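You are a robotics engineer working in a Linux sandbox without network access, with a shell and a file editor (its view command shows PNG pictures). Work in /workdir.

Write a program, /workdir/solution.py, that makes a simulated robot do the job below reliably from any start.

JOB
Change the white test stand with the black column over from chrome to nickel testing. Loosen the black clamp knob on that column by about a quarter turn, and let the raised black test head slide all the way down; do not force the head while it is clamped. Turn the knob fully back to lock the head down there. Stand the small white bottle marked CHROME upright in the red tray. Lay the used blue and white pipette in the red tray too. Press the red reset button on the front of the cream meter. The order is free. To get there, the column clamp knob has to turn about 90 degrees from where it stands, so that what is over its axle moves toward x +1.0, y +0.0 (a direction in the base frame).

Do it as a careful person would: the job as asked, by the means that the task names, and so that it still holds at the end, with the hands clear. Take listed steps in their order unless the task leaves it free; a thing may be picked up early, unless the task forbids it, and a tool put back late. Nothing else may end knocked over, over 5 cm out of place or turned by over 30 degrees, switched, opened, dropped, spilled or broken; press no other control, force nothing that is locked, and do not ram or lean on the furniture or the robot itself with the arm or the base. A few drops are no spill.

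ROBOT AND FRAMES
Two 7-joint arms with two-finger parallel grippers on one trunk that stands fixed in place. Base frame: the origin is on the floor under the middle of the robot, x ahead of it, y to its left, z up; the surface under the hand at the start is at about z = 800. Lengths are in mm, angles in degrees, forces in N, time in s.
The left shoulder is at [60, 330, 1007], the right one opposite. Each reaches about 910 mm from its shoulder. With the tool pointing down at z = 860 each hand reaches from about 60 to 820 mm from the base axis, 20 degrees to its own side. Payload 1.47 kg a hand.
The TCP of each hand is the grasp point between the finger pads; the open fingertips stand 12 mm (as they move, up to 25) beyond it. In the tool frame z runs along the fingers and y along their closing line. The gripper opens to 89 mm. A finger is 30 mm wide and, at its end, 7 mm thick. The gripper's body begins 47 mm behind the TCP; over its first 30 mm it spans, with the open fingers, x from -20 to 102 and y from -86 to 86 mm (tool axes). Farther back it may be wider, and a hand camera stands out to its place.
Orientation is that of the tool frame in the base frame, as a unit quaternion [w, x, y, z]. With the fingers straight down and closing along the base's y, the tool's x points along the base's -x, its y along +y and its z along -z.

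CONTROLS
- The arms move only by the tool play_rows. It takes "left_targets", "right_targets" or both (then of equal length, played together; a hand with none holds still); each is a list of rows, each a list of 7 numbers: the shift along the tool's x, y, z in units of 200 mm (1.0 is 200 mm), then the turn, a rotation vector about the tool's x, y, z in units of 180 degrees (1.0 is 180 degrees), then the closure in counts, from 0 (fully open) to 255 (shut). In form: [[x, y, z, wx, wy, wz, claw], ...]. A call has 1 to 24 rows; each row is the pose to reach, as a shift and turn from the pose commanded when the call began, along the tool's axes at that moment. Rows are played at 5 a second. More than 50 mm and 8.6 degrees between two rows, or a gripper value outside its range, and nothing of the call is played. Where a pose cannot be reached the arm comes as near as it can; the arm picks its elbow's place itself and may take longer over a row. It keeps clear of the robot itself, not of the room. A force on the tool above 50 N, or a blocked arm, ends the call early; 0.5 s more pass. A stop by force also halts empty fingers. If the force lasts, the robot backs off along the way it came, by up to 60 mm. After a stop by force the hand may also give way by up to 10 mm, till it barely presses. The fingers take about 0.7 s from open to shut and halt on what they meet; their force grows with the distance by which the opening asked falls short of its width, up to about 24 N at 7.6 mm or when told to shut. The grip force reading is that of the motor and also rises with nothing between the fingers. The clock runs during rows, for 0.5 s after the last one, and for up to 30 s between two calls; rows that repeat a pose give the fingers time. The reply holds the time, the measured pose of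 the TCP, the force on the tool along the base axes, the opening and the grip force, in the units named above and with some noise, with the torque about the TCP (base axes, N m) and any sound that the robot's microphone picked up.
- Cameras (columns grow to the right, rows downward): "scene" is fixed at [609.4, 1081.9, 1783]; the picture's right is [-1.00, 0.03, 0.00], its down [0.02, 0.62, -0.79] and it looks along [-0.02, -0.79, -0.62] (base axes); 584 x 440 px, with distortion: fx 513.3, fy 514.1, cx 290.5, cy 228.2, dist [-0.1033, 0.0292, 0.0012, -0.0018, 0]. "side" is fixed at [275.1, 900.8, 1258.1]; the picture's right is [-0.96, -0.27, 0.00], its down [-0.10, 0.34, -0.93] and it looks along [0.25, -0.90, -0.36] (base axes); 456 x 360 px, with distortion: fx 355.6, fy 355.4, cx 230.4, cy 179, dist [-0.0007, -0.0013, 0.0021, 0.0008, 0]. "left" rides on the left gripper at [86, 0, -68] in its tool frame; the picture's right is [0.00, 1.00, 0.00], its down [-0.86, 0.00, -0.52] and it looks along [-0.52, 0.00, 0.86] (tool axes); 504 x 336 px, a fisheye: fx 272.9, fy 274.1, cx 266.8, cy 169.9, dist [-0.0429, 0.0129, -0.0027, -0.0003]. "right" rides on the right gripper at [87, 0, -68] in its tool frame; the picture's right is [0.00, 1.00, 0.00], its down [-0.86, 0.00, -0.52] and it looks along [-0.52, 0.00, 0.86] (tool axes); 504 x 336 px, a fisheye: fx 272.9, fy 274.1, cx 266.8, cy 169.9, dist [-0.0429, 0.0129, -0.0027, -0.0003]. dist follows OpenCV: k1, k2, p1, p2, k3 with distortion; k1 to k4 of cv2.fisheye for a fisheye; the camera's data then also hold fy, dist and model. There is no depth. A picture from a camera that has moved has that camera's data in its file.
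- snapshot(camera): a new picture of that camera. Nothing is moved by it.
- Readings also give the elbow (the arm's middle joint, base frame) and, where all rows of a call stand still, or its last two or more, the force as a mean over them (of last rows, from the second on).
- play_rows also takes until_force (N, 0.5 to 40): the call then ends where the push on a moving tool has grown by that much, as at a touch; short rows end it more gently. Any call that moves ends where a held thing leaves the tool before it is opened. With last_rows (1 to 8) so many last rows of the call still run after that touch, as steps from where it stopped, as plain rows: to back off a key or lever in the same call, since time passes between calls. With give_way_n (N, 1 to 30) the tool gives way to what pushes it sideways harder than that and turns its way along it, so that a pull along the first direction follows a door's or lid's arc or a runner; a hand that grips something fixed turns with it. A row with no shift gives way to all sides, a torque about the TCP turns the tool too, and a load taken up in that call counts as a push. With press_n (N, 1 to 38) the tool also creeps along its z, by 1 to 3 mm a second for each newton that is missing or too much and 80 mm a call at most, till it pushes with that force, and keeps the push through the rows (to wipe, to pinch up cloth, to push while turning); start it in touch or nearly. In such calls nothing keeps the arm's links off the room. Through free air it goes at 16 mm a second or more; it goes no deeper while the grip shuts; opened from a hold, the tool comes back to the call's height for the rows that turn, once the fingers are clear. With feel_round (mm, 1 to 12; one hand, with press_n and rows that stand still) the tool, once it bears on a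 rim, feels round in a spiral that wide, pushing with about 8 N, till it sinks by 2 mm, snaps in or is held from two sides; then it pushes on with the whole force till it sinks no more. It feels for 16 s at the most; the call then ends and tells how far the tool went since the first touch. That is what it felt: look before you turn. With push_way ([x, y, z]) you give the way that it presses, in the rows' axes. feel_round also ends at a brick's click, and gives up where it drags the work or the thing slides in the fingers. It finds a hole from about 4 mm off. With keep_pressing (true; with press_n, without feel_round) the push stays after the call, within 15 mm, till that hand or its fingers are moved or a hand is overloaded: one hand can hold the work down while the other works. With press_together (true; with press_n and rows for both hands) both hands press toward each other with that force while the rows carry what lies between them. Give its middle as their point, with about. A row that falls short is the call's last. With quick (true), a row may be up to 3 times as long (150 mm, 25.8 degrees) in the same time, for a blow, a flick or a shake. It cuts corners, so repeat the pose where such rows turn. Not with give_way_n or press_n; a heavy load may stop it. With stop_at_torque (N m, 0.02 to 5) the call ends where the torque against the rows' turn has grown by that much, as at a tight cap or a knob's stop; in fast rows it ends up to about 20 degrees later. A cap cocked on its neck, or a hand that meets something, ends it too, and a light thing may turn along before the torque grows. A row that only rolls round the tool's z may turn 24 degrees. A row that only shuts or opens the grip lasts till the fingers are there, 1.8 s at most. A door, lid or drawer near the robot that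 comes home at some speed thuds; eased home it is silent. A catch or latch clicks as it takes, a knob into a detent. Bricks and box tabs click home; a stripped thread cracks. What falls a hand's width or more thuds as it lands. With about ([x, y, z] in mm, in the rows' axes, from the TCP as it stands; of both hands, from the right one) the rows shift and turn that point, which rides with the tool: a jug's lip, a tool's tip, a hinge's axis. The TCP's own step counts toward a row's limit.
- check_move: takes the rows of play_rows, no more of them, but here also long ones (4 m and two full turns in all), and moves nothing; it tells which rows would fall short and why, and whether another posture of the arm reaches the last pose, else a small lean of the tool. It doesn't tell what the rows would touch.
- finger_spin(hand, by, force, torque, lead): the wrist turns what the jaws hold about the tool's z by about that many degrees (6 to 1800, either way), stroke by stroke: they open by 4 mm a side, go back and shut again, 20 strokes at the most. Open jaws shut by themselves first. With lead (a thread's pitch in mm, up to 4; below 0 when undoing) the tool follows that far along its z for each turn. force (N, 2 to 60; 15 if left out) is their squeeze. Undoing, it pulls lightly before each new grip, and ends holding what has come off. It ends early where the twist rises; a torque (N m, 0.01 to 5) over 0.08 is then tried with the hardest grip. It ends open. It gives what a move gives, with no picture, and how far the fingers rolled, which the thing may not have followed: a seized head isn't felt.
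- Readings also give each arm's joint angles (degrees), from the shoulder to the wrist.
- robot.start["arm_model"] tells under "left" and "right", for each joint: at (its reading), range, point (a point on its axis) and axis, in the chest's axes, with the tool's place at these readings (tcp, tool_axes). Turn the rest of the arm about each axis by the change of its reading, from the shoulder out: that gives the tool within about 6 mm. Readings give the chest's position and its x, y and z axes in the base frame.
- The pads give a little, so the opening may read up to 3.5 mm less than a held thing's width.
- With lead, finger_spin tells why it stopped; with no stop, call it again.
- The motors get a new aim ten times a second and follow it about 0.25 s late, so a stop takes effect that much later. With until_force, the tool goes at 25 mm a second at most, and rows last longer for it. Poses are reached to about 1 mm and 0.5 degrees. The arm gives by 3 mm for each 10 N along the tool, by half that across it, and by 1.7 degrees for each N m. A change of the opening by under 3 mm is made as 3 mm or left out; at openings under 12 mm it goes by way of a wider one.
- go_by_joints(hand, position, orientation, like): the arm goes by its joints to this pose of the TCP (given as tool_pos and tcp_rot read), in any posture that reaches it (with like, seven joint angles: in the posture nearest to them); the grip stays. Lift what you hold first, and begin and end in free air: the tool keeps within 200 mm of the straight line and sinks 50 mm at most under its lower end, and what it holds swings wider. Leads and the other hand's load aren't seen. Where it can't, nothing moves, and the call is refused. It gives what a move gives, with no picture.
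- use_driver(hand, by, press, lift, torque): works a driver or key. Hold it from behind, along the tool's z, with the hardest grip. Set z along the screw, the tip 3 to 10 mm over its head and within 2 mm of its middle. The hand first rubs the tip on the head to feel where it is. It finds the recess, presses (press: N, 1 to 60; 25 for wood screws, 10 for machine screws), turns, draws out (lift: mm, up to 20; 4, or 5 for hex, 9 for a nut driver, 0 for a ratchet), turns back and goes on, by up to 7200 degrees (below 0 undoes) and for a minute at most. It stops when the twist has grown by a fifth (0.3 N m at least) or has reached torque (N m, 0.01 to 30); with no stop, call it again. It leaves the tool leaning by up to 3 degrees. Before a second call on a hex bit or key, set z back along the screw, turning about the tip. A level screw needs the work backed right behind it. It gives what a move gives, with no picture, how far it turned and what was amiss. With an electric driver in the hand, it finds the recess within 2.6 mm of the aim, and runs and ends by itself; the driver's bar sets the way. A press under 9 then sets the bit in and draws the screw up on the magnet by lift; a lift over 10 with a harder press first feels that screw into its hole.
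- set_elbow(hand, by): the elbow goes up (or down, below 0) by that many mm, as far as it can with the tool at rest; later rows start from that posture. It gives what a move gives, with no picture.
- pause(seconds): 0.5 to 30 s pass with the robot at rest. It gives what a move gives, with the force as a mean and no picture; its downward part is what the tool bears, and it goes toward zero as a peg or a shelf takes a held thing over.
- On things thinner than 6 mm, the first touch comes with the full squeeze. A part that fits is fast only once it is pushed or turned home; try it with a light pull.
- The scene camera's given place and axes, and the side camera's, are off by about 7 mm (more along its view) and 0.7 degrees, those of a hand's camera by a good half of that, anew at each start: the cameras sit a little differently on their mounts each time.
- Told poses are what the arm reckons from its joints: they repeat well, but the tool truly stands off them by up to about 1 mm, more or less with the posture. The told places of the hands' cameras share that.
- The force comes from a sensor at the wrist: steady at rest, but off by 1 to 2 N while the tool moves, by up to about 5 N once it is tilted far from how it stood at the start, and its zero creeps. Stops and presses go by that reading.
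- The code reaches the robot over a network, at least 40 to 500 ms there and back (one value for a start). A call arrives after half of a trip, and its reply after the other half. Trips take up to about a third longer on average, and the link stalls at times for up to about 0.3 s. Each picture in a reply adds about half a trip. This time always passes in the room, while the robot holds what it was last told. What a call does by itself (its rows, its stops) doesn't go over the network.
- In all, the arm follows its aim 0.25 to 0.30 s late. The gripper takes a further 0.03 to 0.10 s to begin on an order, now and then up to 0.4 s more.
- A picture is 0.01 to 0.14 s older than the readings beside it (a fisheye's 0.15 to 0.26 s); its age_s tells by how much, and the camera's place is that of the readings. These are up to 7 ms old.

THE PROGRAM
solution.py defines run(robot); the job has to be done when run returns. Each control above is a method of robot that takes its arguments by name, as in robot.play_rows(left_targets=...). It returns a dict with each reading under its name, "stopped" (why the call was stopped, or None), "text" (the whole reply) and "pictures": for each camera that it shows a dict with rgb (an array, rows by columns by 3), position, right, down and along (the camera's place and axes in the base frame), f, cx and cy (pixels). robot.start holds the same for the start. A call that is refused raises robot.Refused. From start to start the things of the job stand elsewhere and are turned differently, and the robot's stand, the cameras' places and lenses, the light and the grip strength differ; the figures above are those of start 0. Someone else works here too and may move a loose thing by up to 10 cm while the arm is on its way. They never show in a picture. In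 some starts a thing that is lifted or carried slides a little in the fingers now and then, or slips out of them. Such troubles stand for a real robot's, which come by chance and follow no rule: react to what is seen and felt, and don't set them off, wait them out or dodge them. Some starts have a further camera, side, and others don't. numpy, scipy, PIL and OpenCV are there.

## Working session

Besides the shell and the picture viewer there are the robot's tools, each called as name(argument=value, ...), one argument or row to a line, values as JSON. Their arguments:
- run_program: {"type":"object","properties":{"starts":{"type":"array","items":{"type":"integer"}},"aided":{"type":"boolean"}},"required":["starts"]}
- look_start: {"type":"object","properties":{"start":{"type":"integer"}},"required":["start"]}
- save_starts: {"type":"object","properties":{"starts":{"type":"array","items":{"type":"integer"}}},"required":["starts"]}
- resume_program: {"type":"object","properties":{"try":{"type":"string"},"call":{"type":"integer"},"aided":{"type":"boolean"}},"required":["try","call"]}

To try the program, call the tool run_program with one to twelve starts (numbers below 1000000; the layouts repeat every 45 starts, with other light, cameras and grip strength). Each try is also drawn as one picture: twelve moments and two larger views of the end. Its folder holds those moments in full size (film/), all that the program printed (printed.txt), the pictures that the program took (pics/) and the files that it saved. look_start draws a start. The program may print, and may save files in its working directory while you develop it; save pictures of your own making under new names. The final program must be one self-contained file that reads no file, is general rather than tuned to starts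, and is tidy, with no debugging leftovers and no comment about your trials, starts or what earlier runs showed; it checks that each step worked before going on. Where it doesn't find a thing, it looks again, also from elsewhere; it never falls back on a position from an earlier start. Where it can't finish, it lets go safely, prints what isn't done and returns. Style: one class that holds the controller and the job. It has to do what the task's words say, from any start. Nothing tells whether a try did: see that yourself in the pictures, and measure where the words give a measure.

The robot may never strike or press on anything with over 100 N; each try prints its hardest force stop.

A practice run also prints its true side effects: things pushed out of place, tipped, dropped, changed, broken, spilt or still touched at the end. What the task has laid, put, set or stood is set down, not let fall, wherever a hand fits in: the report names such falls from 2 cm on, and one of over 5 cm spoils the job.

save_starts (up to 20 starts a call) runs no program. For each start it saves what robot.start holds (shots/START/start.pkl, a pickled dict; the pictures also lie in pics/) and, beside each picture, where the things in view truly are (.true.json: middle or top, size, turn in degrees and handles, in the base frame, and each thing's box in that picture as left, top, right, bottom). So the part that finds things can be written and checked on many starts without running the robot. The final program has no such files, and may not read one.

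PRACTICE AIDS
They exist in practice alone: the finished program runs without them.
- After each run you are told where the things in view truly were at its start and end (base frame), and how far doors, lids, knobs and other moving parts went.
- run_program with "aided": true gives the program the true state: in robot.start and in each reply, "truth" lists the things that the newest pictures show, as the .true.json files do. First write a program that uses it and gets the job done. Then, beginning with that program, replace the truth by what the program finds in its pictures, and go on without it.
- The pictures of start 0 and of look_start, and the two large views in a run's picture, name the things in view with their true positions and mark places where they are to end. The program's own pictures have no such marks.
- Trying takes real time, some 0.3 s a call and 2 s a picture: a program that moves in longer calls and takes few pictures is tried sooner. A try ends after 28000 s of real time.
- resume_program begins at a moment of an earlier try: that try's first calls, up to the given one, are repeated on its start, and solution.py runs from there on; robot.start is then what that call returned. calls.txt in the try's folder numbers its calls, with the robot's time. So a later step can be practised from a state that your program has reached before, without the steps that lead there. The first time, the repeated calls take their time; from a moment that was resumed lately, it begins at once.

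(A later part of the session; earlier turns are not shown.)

```bash
cd /workdir; cat > tab.py <<'E'
import json,pickle,glob
for s in range(45):
    T={}
    for c in ['scene','right','left','side']:
        try: t=json.load(open(f'shots/{s}/pics/000_{c}.true.json'))
        except: continue
        for th in t['things']: T.setdefault(th['name'],th)
    st=pickle.load(open(f'shots/{s}/start.pkl','rb'))
    g=lambda n,k='centre': [int(v) for v in T[n][k]] if n in T else None
    y=lambda n: int(T[n]['yaw']) if n in T else None
    print(s,'knob',g('column clamp knob'),T.get('column clamp knob',{}).get('axis'),'head',T.get('test head',{}).get('now'),'Cr',g('chrome electrolyte bottle'),y('chrome electrolyte bottle'),'Ni',g('nickel electrolyte bottle'),y('nickel electrolyte bottle'),'pip',g('pipette'),y('pipette'),'tray',g('reject tray','top'),y('reject tray'),'bal',g('balance knob'),T.get('balance knob',{}).get('axis'), list(st['pictures']))
    if s<45: names=set(T)
print(names)
for s in range(45):
    st=pickle.load(open(f'shots/{s}/start.pkl','rb'))
    print(s,st['left_tool_pos'],st['right_tool_pos'],st['left_tcp_rot'],st['right_tcp_rot'],st['chest position'],st['pictures']['scene']['position'],st['pictures']['scene']['rgb'].shape,st['pictures']['left']['rgb'].shape,st['pictures']['left']['f'],st['pictures']['left']['model'])
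E
python3 tab.py
```

```text
0 knob [851, -174, 1007] [0.0, 1.0, 0.0] head 90.0 Cr [533, -157, 847] 48 Ni [552, -280, 847] -123 pip [550, -11, 810] 89 tray [485, 281, 804] 95 bal [624, -33, 865] [0.99, -0.03, -0.13] ['scene', 'right', 'left', 'side']
1 knob [851, -74, 1007] [0.0, 1.0, 0.0] head 90.0 Cr [688, -372, 847] 33 Ni [552, -180, 847] -123 pip [470, -77, 810] 1 tray [465, 290, 804] -90 bal [624, 67, 865] [0.99, -0.03, -0.13] ['scene', 'right', 'left', 'side']
2 knob [801, -174, 1007] [0.0, 1.0, 0.0] head 90.0 Cr [399, -532, 847] 87 Ni [502, -280, 847] -123 pip [444, -134, 810] 51 tray [415, 190, 804] -90 bal [574, -33, 865] [0.99, -0.03, -0.13] ['scene', 'right', 'left', 'side']
3 knob [851, -174, 1007] [0.0, 1.0, 0.0] head 90.0 Cr [667, -525, 847] 21 Ni None None pip [429, -90, 810] 96 tray [463, 225, 804] -82 bal [624, -33, 865] [0.99, -0.03, -0.13] ['scene', 'right', 'left', 'side']
4 knob [801, -74, 1007] [0.0, 1.0, 0.0] head 90.0 Cr [582, -420, 847] -128 Ni [502, -180, 847] -123 pip [396, 60, 810] -127 tray [490, 480, 804] 82 bal [574, 67, 865] [0.99, -0.03, -0.13] ['scene', 'right', 'left', 'side']
5 knob [801, -124, 1007] [0.0, 1.0, 0.0] head 90.0 Cr [473, -149, 847] 107 Ni [502, -230, 847] -123 pip [441, -30, 810] 179 tray [400, 219, 804] 88 bal [574, 17, 865] [0.99, -0.03, -0.13] ['scene', 'right', 'left', 'side']
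6 knob [801, -124, 1007] [0.0, 1.0, 0.0] head 90.0 Cr [595, -378, 847] -112 Ni [502, -230, 847] -123 pip [415, 0, 810] 156 tray [482, 420, 804] 167 bal [574, 17, 865] [0.99, -0.03, -0.13] ['scene', 'right', 'left', 'side']
7 knob [851, -174, 1007] [0.0, 1.0, 0.0] head 90.0 Cr [498, -544, 847] 94 Ni None None pip [474, -92, 810] -16 tray [476, 391, 804] 10 bal [624, -33, 865] [0.99, -0.03, -0.13] ['scene', 'right', 'left', 'side']
8 knob [751, -124, 1007] [0.0, 1.0, 0.0] head 90.0 Cr [533, -450, 847] -148 Ni [452, -230, 847] -123 pip [346, -149, 810] 95 tray [424, 437, 804] -27 bal [524, 17, 865] [0.99, -0.03, -0.13] ['scene', 'right', 'left', 'side']
9 knob [751, -174, 1007] [0.0, 1.0, 0.0] head 90.0 Cr [289, -393, 847] -86 Ni [452, -280, 847] -123 pip [428, -71, 810] -87 tray [365, 190, 804] -90 bal [524, -33, 865] [0.99, -0.03, -0.13] ['scene', 'right', 'left', 'side']
10 knob [751, -124, 1007] [0.0, 1.0, 0.0] head 90.0 Cr [444, -95, 847] 36 Ni [452, -230, 847] -123 pip [386, 64, 810] 30 tray [396, 404, 804] -90 bal [524, 17, 865] [0.99, -0.03, -0.13] ['scene', 'right', 'left', 'side']
11 knob [751, -174, 1007] [0.0, 1.0, 0.0] head 90.0 Cr [308, -483, 847] -91 Ni [452, -280, 847] -123 pip [394, -101, 810] -113 tray [358, 161, 804] -92 bal [524, -33, 865] [0.99, -0.03, -0.13] ['scene', 'right', 'left', 'side']
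12 knob [751, -174, 1007] [0.0, 1.0, 0.0] head 90.0 Cr [299, -325, 847] 6 Ni None None pip [382, -148, 810] -94 tray [365, 190, 804] -90 bal [524, -33, 865] [0.99, -0.03, -0.13] ['scene', 'right', 'left', 'side']
13 knob [801, -74, 1007] [0.0, 1.0, 0.0] head 90.0 Cr [353, -381, 847] -27 Ni [502, -180, 847] -123 pip [443, -16, 810] -28 tray [393, 233, 804] -85 bal [574, 67, 865] [0.99, -0.03, -0.13] ['scene', 'right', 'left', 'side']
14 knob [751, -124, 1007] [0.0, 1.0, 0.0] head 90.0 Cr [552, -437, 847] -29 Ni [452, -230, 847] -123 pip [407, 51, 810] 179 tray [365, 240, 804] -90 bal [524, 17, 865] [0.99, -0.03, -0.13] ['scene', 'right', 'left', 'side']
15 knob [801, -124, 1007] [0.0, 1.0, 0.0] head 90.0 Cr [379, -283, 847] 173 Ni [502, -230, 847] -123 pip [376, -67, 810] -107 tray [402, 193, 804] -85 bal [574, 17, 865] [0.99, -0.03, -0.13] ['scene', 'right', 'left', 'side']
16 knob [851, -174, 1007] [0.0, 1.0, 0.0] head 90.0 Cr [452, -278, 847] -52 Ni None None pip [460, -77, 810] -159 tray [484, 286, 804] 84 bal None None ['scene', 'right', 'left', 'side']
17 knob [801, -174, 1007] [0.0, 1.0, 0.0] head 90.0 Cr [370, -289, 847] 129 Ni [502, -280, 847] -123 pip [399, -143, 810] -133 tray [415, 190, 804] -90 bal [574, -33, 865] [0.99, -0.03, -0.13] ['scene', 'right', 'left', 'side']
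18 knob [801, -174, 1007] [0.0, 1.0, 0.0] head 90.0 Cr [676, -479, 847] -7 Ni [502, -280, 847] -123 pip [455, -81, 810] 141 tray [434, 343, 804] 2 bal [574, -33, 865] [0.99, -0.03, -0.13] ['scene', 'right', 'left', 'side']
19 knob [801, -124, 1007] [0.0, 1.0, 0.0] head 90.0 Cr [365, -443, 847] 66 Ni [502, -230, 847] -123 pip [332, -44, 810] 94 tray [399, 305, 804] -101 bal [574, 17, 865] [0.99, -0.03, -0.13] ['scene', 'right', 'left', 'side']
20 knob [801, -74, 1007] [0.0, 1.0, 0.0] head 90.0 Cr [328, -99, 847] -109 Ni None None pip [465, 79, 810] -95 tray [414, 398, 804] 99 bal None None ['scene', 'right', 'left', 'side']
21 knob [751, -124, 1007] [0.0, 1.0, 0.0] head 90.0 Cr [297, -213, 847] 3 Ni [452, -230, 847] -123 pip [371, -34, 810] -112 tray [365, 240, 804] -90 bal [524, 17, 865] [0.99, -0.03, -0.13] ['scene', 'right', 'left', 'side']
22 knob [751, -174, 1007] [0.0, 1.0, 0.0] head 90.0 Cr [437, -163, 847] -73 Ni [452, -280, 847] -123 pip [378, -37, 810] -163 tray [380, 379, 804] -20 bal [524, -33, 865] [0.99, -0.03, -0.13] ['scene', 'right', 'left', 'side']
23 knob [851, -74, 1007] [0.0, 1.0, 0.0] head 90.0 Cr [403, -423, 847] -69 Ni None None pip [436, -98, 810] 97 tray [451, 363, 804] -77 bal [624, 67, 865] [0.99, -0.03, -0.13] ['scene', 'right', 'left', 'side']
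24 knob [801, -74, 1007] [0.0, 1.0, 0.0] head 90.0 Cr [341, -342, 847] -163 Ni None None pip [334, -53, 810] 101 tray [429, 515, 804] -79 bal [574, 67, 865] [0.99, -0.03, -0.13] ['scene', 'right', 'left', 'side']
25 knob [801, -124, 1007] [0.0, 1.0, 0.0] head 90.0 Cr [679, -355, 847] 78 Ni [502, -230, 847] -123 pip [325, 9, 810] 85 tray [431, 289, 804] -97 bal [574, 17, 865] [0.99, -0.03, -0.13] ['scene', 'right', 'left', 'side']
26 knob [851, -124, 1007] [0.0, 1.0, 0.0] head 90.0 Cr [544, -509, 847] -171 Ni [552, -230, 847] -123 pip [425, -109, 810] 109 tray [465, 240, 804] -90 bal None None ['scene', 'right', 'left', 'side']
27 knob [801, -124, 1007] [0.0, 1.0, 0.0] head 90.0 Cr [655, -401, 847] 115 Ni [502, -230, 847] -123 pip [389, -108, 810] -150 tray [415, 240, 804] -90 bal [574, 17, 865] [0.99, -0.03, -0.13] ['scene', 'right', 'left', 'side']
28 knob [851, -174, 1007] [0.0, 1.0, 0.0] head 90.0 Cr [705, -434, 847] 51 Ni [552, -280, 847] -123 pip [456, -169, 810] 10 tray [468, 217, 804] -111 bal [624, -33, 865] [0.99, -0.03, -0.13] ['scene', 'right', 'left', 'side']
29 knob [801, -124, 1007] [0.0, 1.0, 0.0] head 90.0 Cr [341, -390, 847] -126 Ni [502, -230, 847] -123 pip [356, -207, 810] 62 tray [401, 301, 804] 110 bal [574, 17, 865] [0.99, -0.03, -0.13] ['scene', 'right', 'left', 'side']
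30 knob [801, -74, 1007] [0.0, 1.0, 0.0] head 90.0 Cr [363, -320, 847] 144 Ni [502, -180, 847] -123 pip [334, 16, 810] -77 tray [440, 460, 804] -9 bal [574, 67, 865] [0.99, -0.03, -0.13] ['scene', 'right', 'left', 'side']
31 knob [801, -124, 1007] [0.0, 1.0, 0.0] head 90.0 Cr [511, -493, 847] -127 Ni [502, -230, 847] -123 pip [386, -138, 810] 65 tray [393, 155, 804] 98 bal None None ['scene', 'right', 'left', 'side']
32 knob [851, -124, 1007] [0.0, 1.0, 0.0] head 90.0 Cr [705, -429, 847] -48 Ni [552, -230, 847] -123 pip [466, -170, 810] 95 tray [451, 198, 804] -87 bal [624, 17, 865] [0.99, -0.03, -0.13] ['scene', 'right', 'left', 'side']
33 knob [801, -74, 1007] [0.0, 1.0, 0.0] head 90.0 Cr [390, -397, 847] 45 Ni [502, -180, 847] -123 pip [462, 34, 810] -134 tray [406, 373, 804] -111 bal [574, 67, 865] [0.99, -0.03, -0.13] ['scene', 'right', 'left', 'side']
34 knob [751, -174, 1007] [0.0, 1.0, 0.0] head 90.0 Cr [297, -395, 847] -105 Ni [452, -280, 847] -123 pip [310, -143, 810] -63 tray [359, 250, 804] 171 bal [524, -33, 865] [0.99, -0.03, -0.13] ['scene', 'right', 'left', 'side']
35 knob [751, -74, 1007] [0.0, 1.0, 0.0] head 90.0 Cr [455, -478, 847] 121 Ni [452, -180, 847] -123 pip [323, 99, 810] 2 tray [346, 308, 804] 91 bal [524, 67, 865] [0.99, -0.03, -0.13] ['scene', 'right', 'left', 'side']
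36 knob [801, -174, 1007] [0.0, 1.0, 0.0] head 90.0 Cr [628, -508, 847] -69 Ni [502, -280, 847] -123 pip [440, -58, 810] 171 tray [381, 145, 804] 90 bal [574, -33, 865] [0.99, -0.03, -0.13] ['scene', 'right', 'left', 'side']
37 knob [851, -74, 1007] [0.0, 1.0, 0.0] head 90.0 Cr [422, -273, 847] -94 Ni None None pip [431, -21, 810] 136 tray [539, 462, 804] 10 bal None None ['scene', 'right', 'left', 'side']
38 knob [801, -124, 1007] [0.0, 1.0, 0.0] head 90.0 Cr [468, -62, 847] -150 Ni [502, -230, 847] -123 pip [371, -74, 810] -83 tray [415, 304, 804] 87 bal [574, 17, 865] [0.99, -0.03, -0.13] ['scene', 'right', 'left', 'side']
39 knob [801, -74, 1007] [0.0, 1.0, 0.0] head 90.0 Cr [587, -395, 847] -76 Ni [502, -180, 847] -123 pip [406, 49, 810] 41 tray [447, 321, 804] 92 bal [574, 67, 865] [0.99, -0.03, -0.13] ['scene', 'right', 'left', 'side']
40 knob [801, -124, 1007] [0.0, 1.0, 0.0] head 90.0 Cr [507, -78, 847] -135 Ni [502, -230, 847] -123 pip [355, -67, 810] 75 tray [380, 262, 804] -92 bal [574, 17, 865] [0.99, -0.03, -0.13] ['scene', 'right', 'left', 'side']
41 knob [851, -74, 1007] [0.0, 1.0, 0.0] head 90.0 Cr [557, -448, 847] 140 Ni None None pip [431, 39, 810] -72 tray [445, 351, 804] -94 bal None None ['scene', 'right', 'left', 'side']
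42 knob [751, -74, 1007] [0.0, 1.0, 0.0] head 90.0 Cr [293, -324, 847] -34 Ni [452, -180, 847] -123 pip [363, -81, 810] -159 tray [373, 421, 804] -92 bal [524, 67, 865] [0.99, -0.03, -0.13] ['scene', 'right', 'left', 'side']
43 knob [801, -124, 1007] [0.0, 1.0, 0.0] head 90.0 Cr [629, -350, 847] 6 Ni [502, -230, 847] -123 pip [370, 12, 810] -28 tray [415, 375, 804] -178 bal None None ['scene', 'right', 'left', 'side']
44 knob [851, -174, 1007] [0.0, 1.0, 0.0] head 90.0 Cr [386, -214, 847] 30 Ni [552, -280, 847] -123 pip [442, -13, 810] -98 tray [534, 421, 804] 1 bal None None ['scene', 'right', 'left', 'side']
{'pipette plunger', 'pipette', 'column clamp knob', 'test head', 'test cell', 'bottle cap', 'nickel electrolyte bottle', 'chrome electrolyte bottle', 'reject tray'}
0 [306.2, 94.2, 1265.9] [364.8, -141.7, 1168.9] [0.0, 0.0, 1.0, 0.0] [0.0, 0.0, 1.0, 0.0] [-0.0, -0.0, 1007.0] [ 609.4 1081.9 1783. ] (440, 584, 3) (336, 504, 3) 272.9 fisheye
1 [355.9, 162.7, 1195.7] [363.0, -146.3, 1193.2] [0.0, 0.001, 1.0, 0.0] [0.0, 0.0, 1.0, 0.0] [0.0, -0.1, 1007.1] [ 620.  -572.3 1797.1] (440, 584, 3) (336, 504, 3) 272.9 fisheye
2 [315.7, 53.4, 1260.3] [422.5, -277.1, 1187.9] [0.0, -0.001, 1.0, -0.001] [0.001, -0.002, 1.0, 0.001] [-0.0, 0.1, 1007.1] [ 809.1 1336.1 1890.2] (440, 584, 3) (336, 504, 3) 272.9 fisheye
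3 [378.2, 100.8, 1173.7] [342.9, -187.8, 1265.1] [0.0, 0.0, 1.0, 0.0] [0.002, 0.0, 1.0, 0.003] [0.1, 0.1, 1006.9] [ 570.4  769.4 1516.3] (440, 584, 3) (336, 504, 3) 272.9 fisheye
4 [333.4, 205.2, 1216.3] [363.0, -147.5, 1188.9] [0.0, 0.0, 1.0, 0.0] [0.0, 0.0, 1.0, 0.0] [0.2, 0.1, 1007.1] [ 911.3  806.9 2132.1] (440, 584, 3) (336, 504, 3) 272.9 fisheye
5 [368.4, 131.7, 1201.4] [340.4, -192.9, 1160.3] [0.0, 0.001, 1.0, 0.0] [-0.001, -0.001, 1.0, -0.001] [-0.0, 0.1, 1007.1] [ 513.4 -956.2 2283.7] (440, 584, 3) (336, 504, 3) 272.9 fisheye
6 [356.8, 161.7, 1157.6] [349.4, -177.0, 1173.3] [0.0, 0.0, 1.0, 0.0] [0.0, 0.0, 1.0, 0.0] [-0.1, -0.0, 1007.0] [ 562.9 -584.9 1774.4] (440, 584, 3) (336, 504, 3) 272.9 fisheye
7 [383.6, 79.8, 1159.6] [347.1, -182.0, 1227.2] [0.0, 0.0, 1.0, 0.0] [0.001, 0.001, 1.0, 0.001] [-0.0, 0.1, 1006.9] [ 889.6  681.6 1766.5] (440, 584, 3) (336, 504, 3) 272.9 fisheye
8 [370.9, 125.5, 1238.3] [369.1, -130.5, 1175.1] [0.0, 0.0, 1.0, 0.0] [0.0, 0.0, 1.0, 0.001] [0.2, -0.2, 1007.1] [ 314.6  911.7 1624.1] (440, 584, 3) (336, 504, 3) 272.9 fisheye
9 [315.5, 55.6, 1258.4] [340.3, -194.2, 1233.3] [0.0, 0.0, 1.0, 0.0] [0.0, 0.0, 1.0, 0.001] [-0.0, 0.1, 1006.9] [ 795.3  560.8 2063.4] (440, 584, 3) (336, 504, 3) 272.9 fisheye
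10 [364.0, 142.2, 1251.3] [357.4, -159.5, 1231.7] [0.001, 0.001, 1.0, 0.001] [0.001, -0.001, 1.0, 0.0] [-0.1, -0.0, 1006.8] [ 673.1 -505.9 1642.4] (440, 584, 3) (336, 504, 3) 272.9 fisheye
11 [387.0, 60.8, 1198.0] [326.8, -215.2, 1172.9] [0.0, 0.0, 1.0, 0.0] [0.0, 0.0, 1.0, 0.0] [0.2, -0.1, 1006.9] [ 749.1  628.5 1502.2] (440, 584, 3) (336, 504, 3) 272.9 fisheye
12 [457.8, 71.0, 1166.0] [323.9, -219.5, 1218.8] [0.001, 0.0, 1.0, 0.0] [0.0, 0.0, 1.0, 0.0] [0.2, 0.1, 1007.1] [ 855.6  536.8 2041.5] (440, 584, 3) (336, 504, 3) 272.9 fisheye
13 [364.8, 142.2, 1221.0] [347.7, -180.2, 1239.7] [0.0, 0.0, 1.0, 0.0] [0.0, 0.001, 1.0, 0.0] [-0.1, 0.2, 1006.9] [ 638.1 -561.8 1780.7] (440, 584, 3) (336, 504, 3) 272.9 fisheye
14 [372.3, 122.6, 1162.7] [363.4, -145.8, 1185.7] [0.0, -0.001, 1.0, 0.0] [0.0, 0.0, 1.0, -0.001] [0.0, 0.0, 1006.9] [ 281.6  749.  1535.7] (440, 584, 3) (336, 504, 3) 272.9 fisheye
15 [376.5, 108.1, 1234.5] [348.1, -177.3, 1183.2] [0.0, 0.0, 1.0, 0.0] [0.0, -0.001, 1.0, 0.0] [-0.0, -0.2, 1007.0] [ 751.1 1007.1 1687.4] (440, 584, 3) (336, 504, 3) 272.9 fisheye
16 [375.7, 108.7, 1226.4] [347.8, -179.6, 1240.8] [-0.001, 0.002, 1.0, 0.001] [0.001, 0.0, 1.0, 0.0] [-0.0, 0.2, 1007.0] [ 312.7 -696.  2016.7] (440, 584, 3) (336, 504, 3) 272.9 fisheye
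17 [304.8, 98.9, 1262.5] [348.0, -179.5, 1176.0] [0.001, -0.001, 1.0, -0.001] [0.0, -0.001, 1.0, 0.0] [0.2, -0.1, 1007.0] [ 633.9 -742.  1986.9] (440, 584, 3) (336, 504, 3) 272.9 fisheye
18 [381.3, 89.6, 1196.2] [360.3, -152.7, 1181.8] [0.001, -0.001, 1.0, 0.0] [0.001, 0.0, 1.0, 0.0] [-0.1, -0.0, 1007.0] [ 747.3 -667.2 1768.4] (440, 584, 3) (336, 504, 3) 272.9 fisheye
19 [357.3, 160.7, 1180.8] [354.6, -165.8, 1162.0] [0.0, 0.001, 1.0, 0.001] [0.0, 0.0, 1.0, 0.0] [0.1, -0.0, 1006.9] [ 767.4  788.5 1519. ] (440, 584, 3) (336, 504, 3) 272.9 fisheye
20 [332.7, 206.0, 1240.3] [294.6, -506.5, 1250.6] [0.0, 0.001, 1.0, 0.0] [0.0, -0.001, 1.0, 0.0] [0.1, -0.1, 1007.0] [ 697.8  796.6 2157.4] (440, 584, 3) (336, 504, 3) 272.9 fisheye
21 [375.5, 109.2, 1213.3] [359.3, -156.6, 1238.7] [0.001, 0.001, 1.0, 0.0] [0.0, 0.001, 1.0, 0.001] [-0.1, -0.0, 1007.0] [ 436.5 -555.9 1663.4] (440, 584, 3) (336, 504, 3) 272.9 fisheye
22 [375.5, 109.7, 1169.1] [349.6, -175.6, 1186.3] [0.0, 0.0, 1.0, 0.001] [0.0, 0.0, 1.0, 0.0] [-0.0, -0.1, 1006.7] [ 690.9 -541.  1642.5] (440, 584, 3) (336, 504, 3) 272.9 fisheye
23 [366.9, 138.3, 1169.2] [356.3, -162.5, 1256.6] [0.0, 0.0, 1.0, 0.001] [0.0, 0.001, 1.0, -0.001] [-0.0, -0.2, 1007.3] [ 581.   799.1 1693.1] (440, 584, 3) (336, 504, 3) 272.9 fisheye
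24 [341.3, 192.9, 1161.4] [294.0, -508.4, 1255.6] [0.001, -0.002, 1.0, 0.002] [-0.001, 0.0, 1.0, 0.001] [0.0, -0.1, 1007.0] [ 715.2 1270.4 1790.5] (440, 584, 3) (336, 504, 3) 272.9 fisheye
25 [357.7, 160.5, 1169.7] [343.5, -189.6, 1234.0] [0.0, 0.0, 1.0, 0.0] [0.001, 0.001, 1.0, 0.0] [-0.0, -0.1, 1006.9] [ 686.8 -604.2 1706.7] (440, 584, 3) (336, 504, 3) 272.9 fisheye
26 [366.4, 138.4, 1252.8] [353.0, -168.7, 1193.6] [0.001, 0.0, 1.0, 0.001] [0.0, 0.0, 1.0, 0.0] [0.1, -0.0, 1006.9] [ 543.3  618.5 1713.3] (440, 584, 3) (336, 504, 3) 272.9 fisheye
27 [368.5, 131.5, 1228.7] [330.5, -210.6, 1213.6] [0.0, 0.001, 1.0, 0.0] [-0.001, 0.0, 1.0, -0.001] [0.1, 0.2, 1007.1] [ 641.4 -596.  1753.1] (440, 584, 3) (336, 504, 3) 272.9 fisheye
28 [379.1, 99.4, 1176.9] [322.3, -222.6, 1216.2] [0.001, 0.0, 1.0, 0.0] [0.0, 0.0, 1.0, 0.0] [0.0, 0.0, 1007.0] [ 590.3 1004.4 1848.5] (440, 584, 3) (336, 504, 3) 272.9 fisheye
29 [360.9, 152.5, 1192.9] [350.3, -175.8, 1251.3] [0.0, 0.0, 1.0, 0.001] [0.0, 0.001, 1.0, 0.0] [0.1, -0.1, 1007.1] [ 737.3 -541.2 1782.2] (440, 584, 3) (336, 504, 3) 272.9 fisheye
30 [359.6, 156.2, 1246.0] [370.3, -125.4, 1182.8] [0.001, 0.0, 1.0, 0.0] [0.0, -0.001, 1.0, 0.001] [-0.0, 0.1, 1006.9] [ 729.9 1247.6 1715.8] (440, 584, 3) (336, 504, 3) 272.9 fisheye
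31 [310.8, 77.8, 1258.8] [352.4, -170.2, 1235.6] [0.001, 0.0, 1.0, 0.0] [0.001, 0.0, 1.0, 0.001] [0.1, 0.0, 1007.1] [ 567.2 1368.7 1888. ] (440, 584, 3) (336, 504, 3) 272.9 fisheye
32 [380.7, 95.4, 1184.3] [344.6, -186.9, 1172.3] [0.001, 0.0, 1.0, -0.001] [0.001, 0.001, 1.0, 0.001] [-0.2, 0.0, 1007.0] [ 712.8  548.5 1731.7] (440, 584, 3) (336, 504, 3) 272.9 fisheye
33 [362.1, 150.3, 1229.3] [377.1, -106.0, 1166.9] [-0.001, 0.001, 1.0, 0.0] [0.0, 0.0, 1.0, 0.0] [-0.1, 0.0, 1007.0] [ 466.9  927.4 1551.1] (440, 584, 3) (336, 504, 3) 272.9 fisheye
34 [388.0, 53.6, 1236.6] [345.8, -184.1, 1199.0] [0.0, 0.0, 1.0, 0.0] [0.0, 0.001, 1.0, -0.001] [0.2, -0.1, 1007.0] [ 771.9  640.4 1586.2] (440, 584, 3) (336, 504, 3) 272.9 fisheye
35 [369.4, 129.6, 1173.1] [361.5, -151.3, 1243.8] [0.0, 0.0, 1.0, 0.0] [0.002, 0.0, 1.0, 0.001] [0.2, 0.1, 1006.9] [ 546.5  696.9 1725.4] (440, 584, 3) (336, 504, 3) 272.9 fisheye
36 [385.4, 69.8, 1167.4] [332.4, -207.2, 1200.1] [-0.001, 0.0, 1.0, 0.0] [0.0, 0.001, 1.0, 0.0] [0.1, 0.1, 1007.2] [ 657.3  583.4 1638.5] (440, 584, 3) (336, 504, 3) 272.9 fisheye
37 [397.6, 237.0, 1217.2] [307.6, -89.4, 1242.5] [0.0, -0.001, 1.0, 0.0] [0.0, 0.0, 1.0, 0.0] [0.1, -0.0, 1006.9] [ 475.8 -689.2 2079.3] (440, 584, 3) (336, 504, 3) 272.9 fisheye
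38 [364.6, 142.7, 1234.5] [355.5, -163.3, 1218.5] [0.0, 0.0, 1.0, 0.0] [0.0, -0.001, 1.0, 0.0] [0.0, -0.1, 1006.9] [ 444.   649.6 1761.7] (440, 584, 3) (336, 504, 3) 272.9 fisheye
39 [343.8, 188.7, 1218.2] [351.5, -172.1, 1204.8] [0.0, -0.001, 1.0, 0.0] [0.0, 0.0, 1.0, 0.0] [-0.0, -0.0, 1006.8] [ 748.5  769.7 1587.7] (440, 584, 3) (336, 504, 3) 272.9 fisheye
40 [353.1, 168.3, 1239.3] [368.3, -132.2, 1161.5] [-0.001, 0.0, 1.0, 0.0] [0.0, 0.0, 1.0, 0.0] [-0.1, 0.1, 1007.0] [ 399.8 1490.7 1885.8] (440, 584, 3) (336, 504, 3) 272.9 fisheye
41 [342.9, 189.7, 1227.4] [276.6, -528.0, 1234.4] [0.001, 0.0, 1.0, 0.0] [0.0, 0.0, 1.0, 0.0] [-0.1, 0.1, 1007.1] [ 870.9 1102.6 1783.7] (440, 584, 3) (336, 504, 3) 272.9 fisheye
42 [364.9, 144.3, 1161.4] [374.9, -112.0, 1182.2] [0.004, 0.003, 1.0, 0.003] [0.0, 0.0, 1.0, 0.0] [-0.1, -0.0, 1007.1] [ 825.1  541.9 1827. ] (440, 584, 3) (336, 504, 3) 272.9 fisheye
43 [303.1, 102.2, 1252.6] [353.2, -170.1, 1233.9] [-0.002, 0.0, 1.0, 0.001] [0.001, 0.001, 1.0, 0.0] [0.0, 0.1, 1006.9] [ 404.3 -576.2 1776.7] (440, 584, 3) (336, 504, 3) 272.9 fisheye
44 [367.7, 134.1, 1243.0] [353.8, -168.5, 1223.3] [0.001, 0.001, 1.0, 0.0] [0.001, 0.0, 1.0, 0.001] [-0.1, -0.2, 1007.1] [ 410.3 1242.8 1717.2] (440, 584, 3) (336, 504, 3) 272.9 fisheye
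```

```bash
cd /workdir; mkdir -p v; cat > mont.py <<'E'
import sys,cv2,numpy as np
def mont(files,out,cols,scale=1.0,labels=None):
    ims=[cv2.imread(f) for f in files]
    h=max(i.shape[0] for i in ims); w=max(i.shape[1] for i in ims)
    rows=(len(ims)+cols-1)//cols
    M=np.zeros((rows*h,cols*w,3),np.uint8)
    for k,i in enumerate(ims):
        i=i.copy()
        cv2.putText(i,(labels[k] if labels else files[k][-28:]),(3,14),0,0.5,(0,255,255),1)
        M[k//cols*h:k//cols*h+i.shape[0],k%cols*w:k%cols*w+i.shape[1]]=i
    if scale!=1: M=cv2.resize(M,None,fx=scale,fy=scale,interpolation=cv2.INTER_CUBIC if scale>1 else cv2.INTER_AREA)
    cv2.imwrite(out,M)
if __name__=='__main__':
    mont(sys.argv[4:],sys.argv[1],int(sys.argv[2]),float(sys.argv[3]))
E
python3 mont.py v/a.png 3 1 shots/{0,1,2,3,4,5,6,7,8}/pics/000_scene.png; python3 mont.py v/b.png 2 2 shots/0/pics/000_{scene,side,left,right}.png
```

```text
(no output)
```

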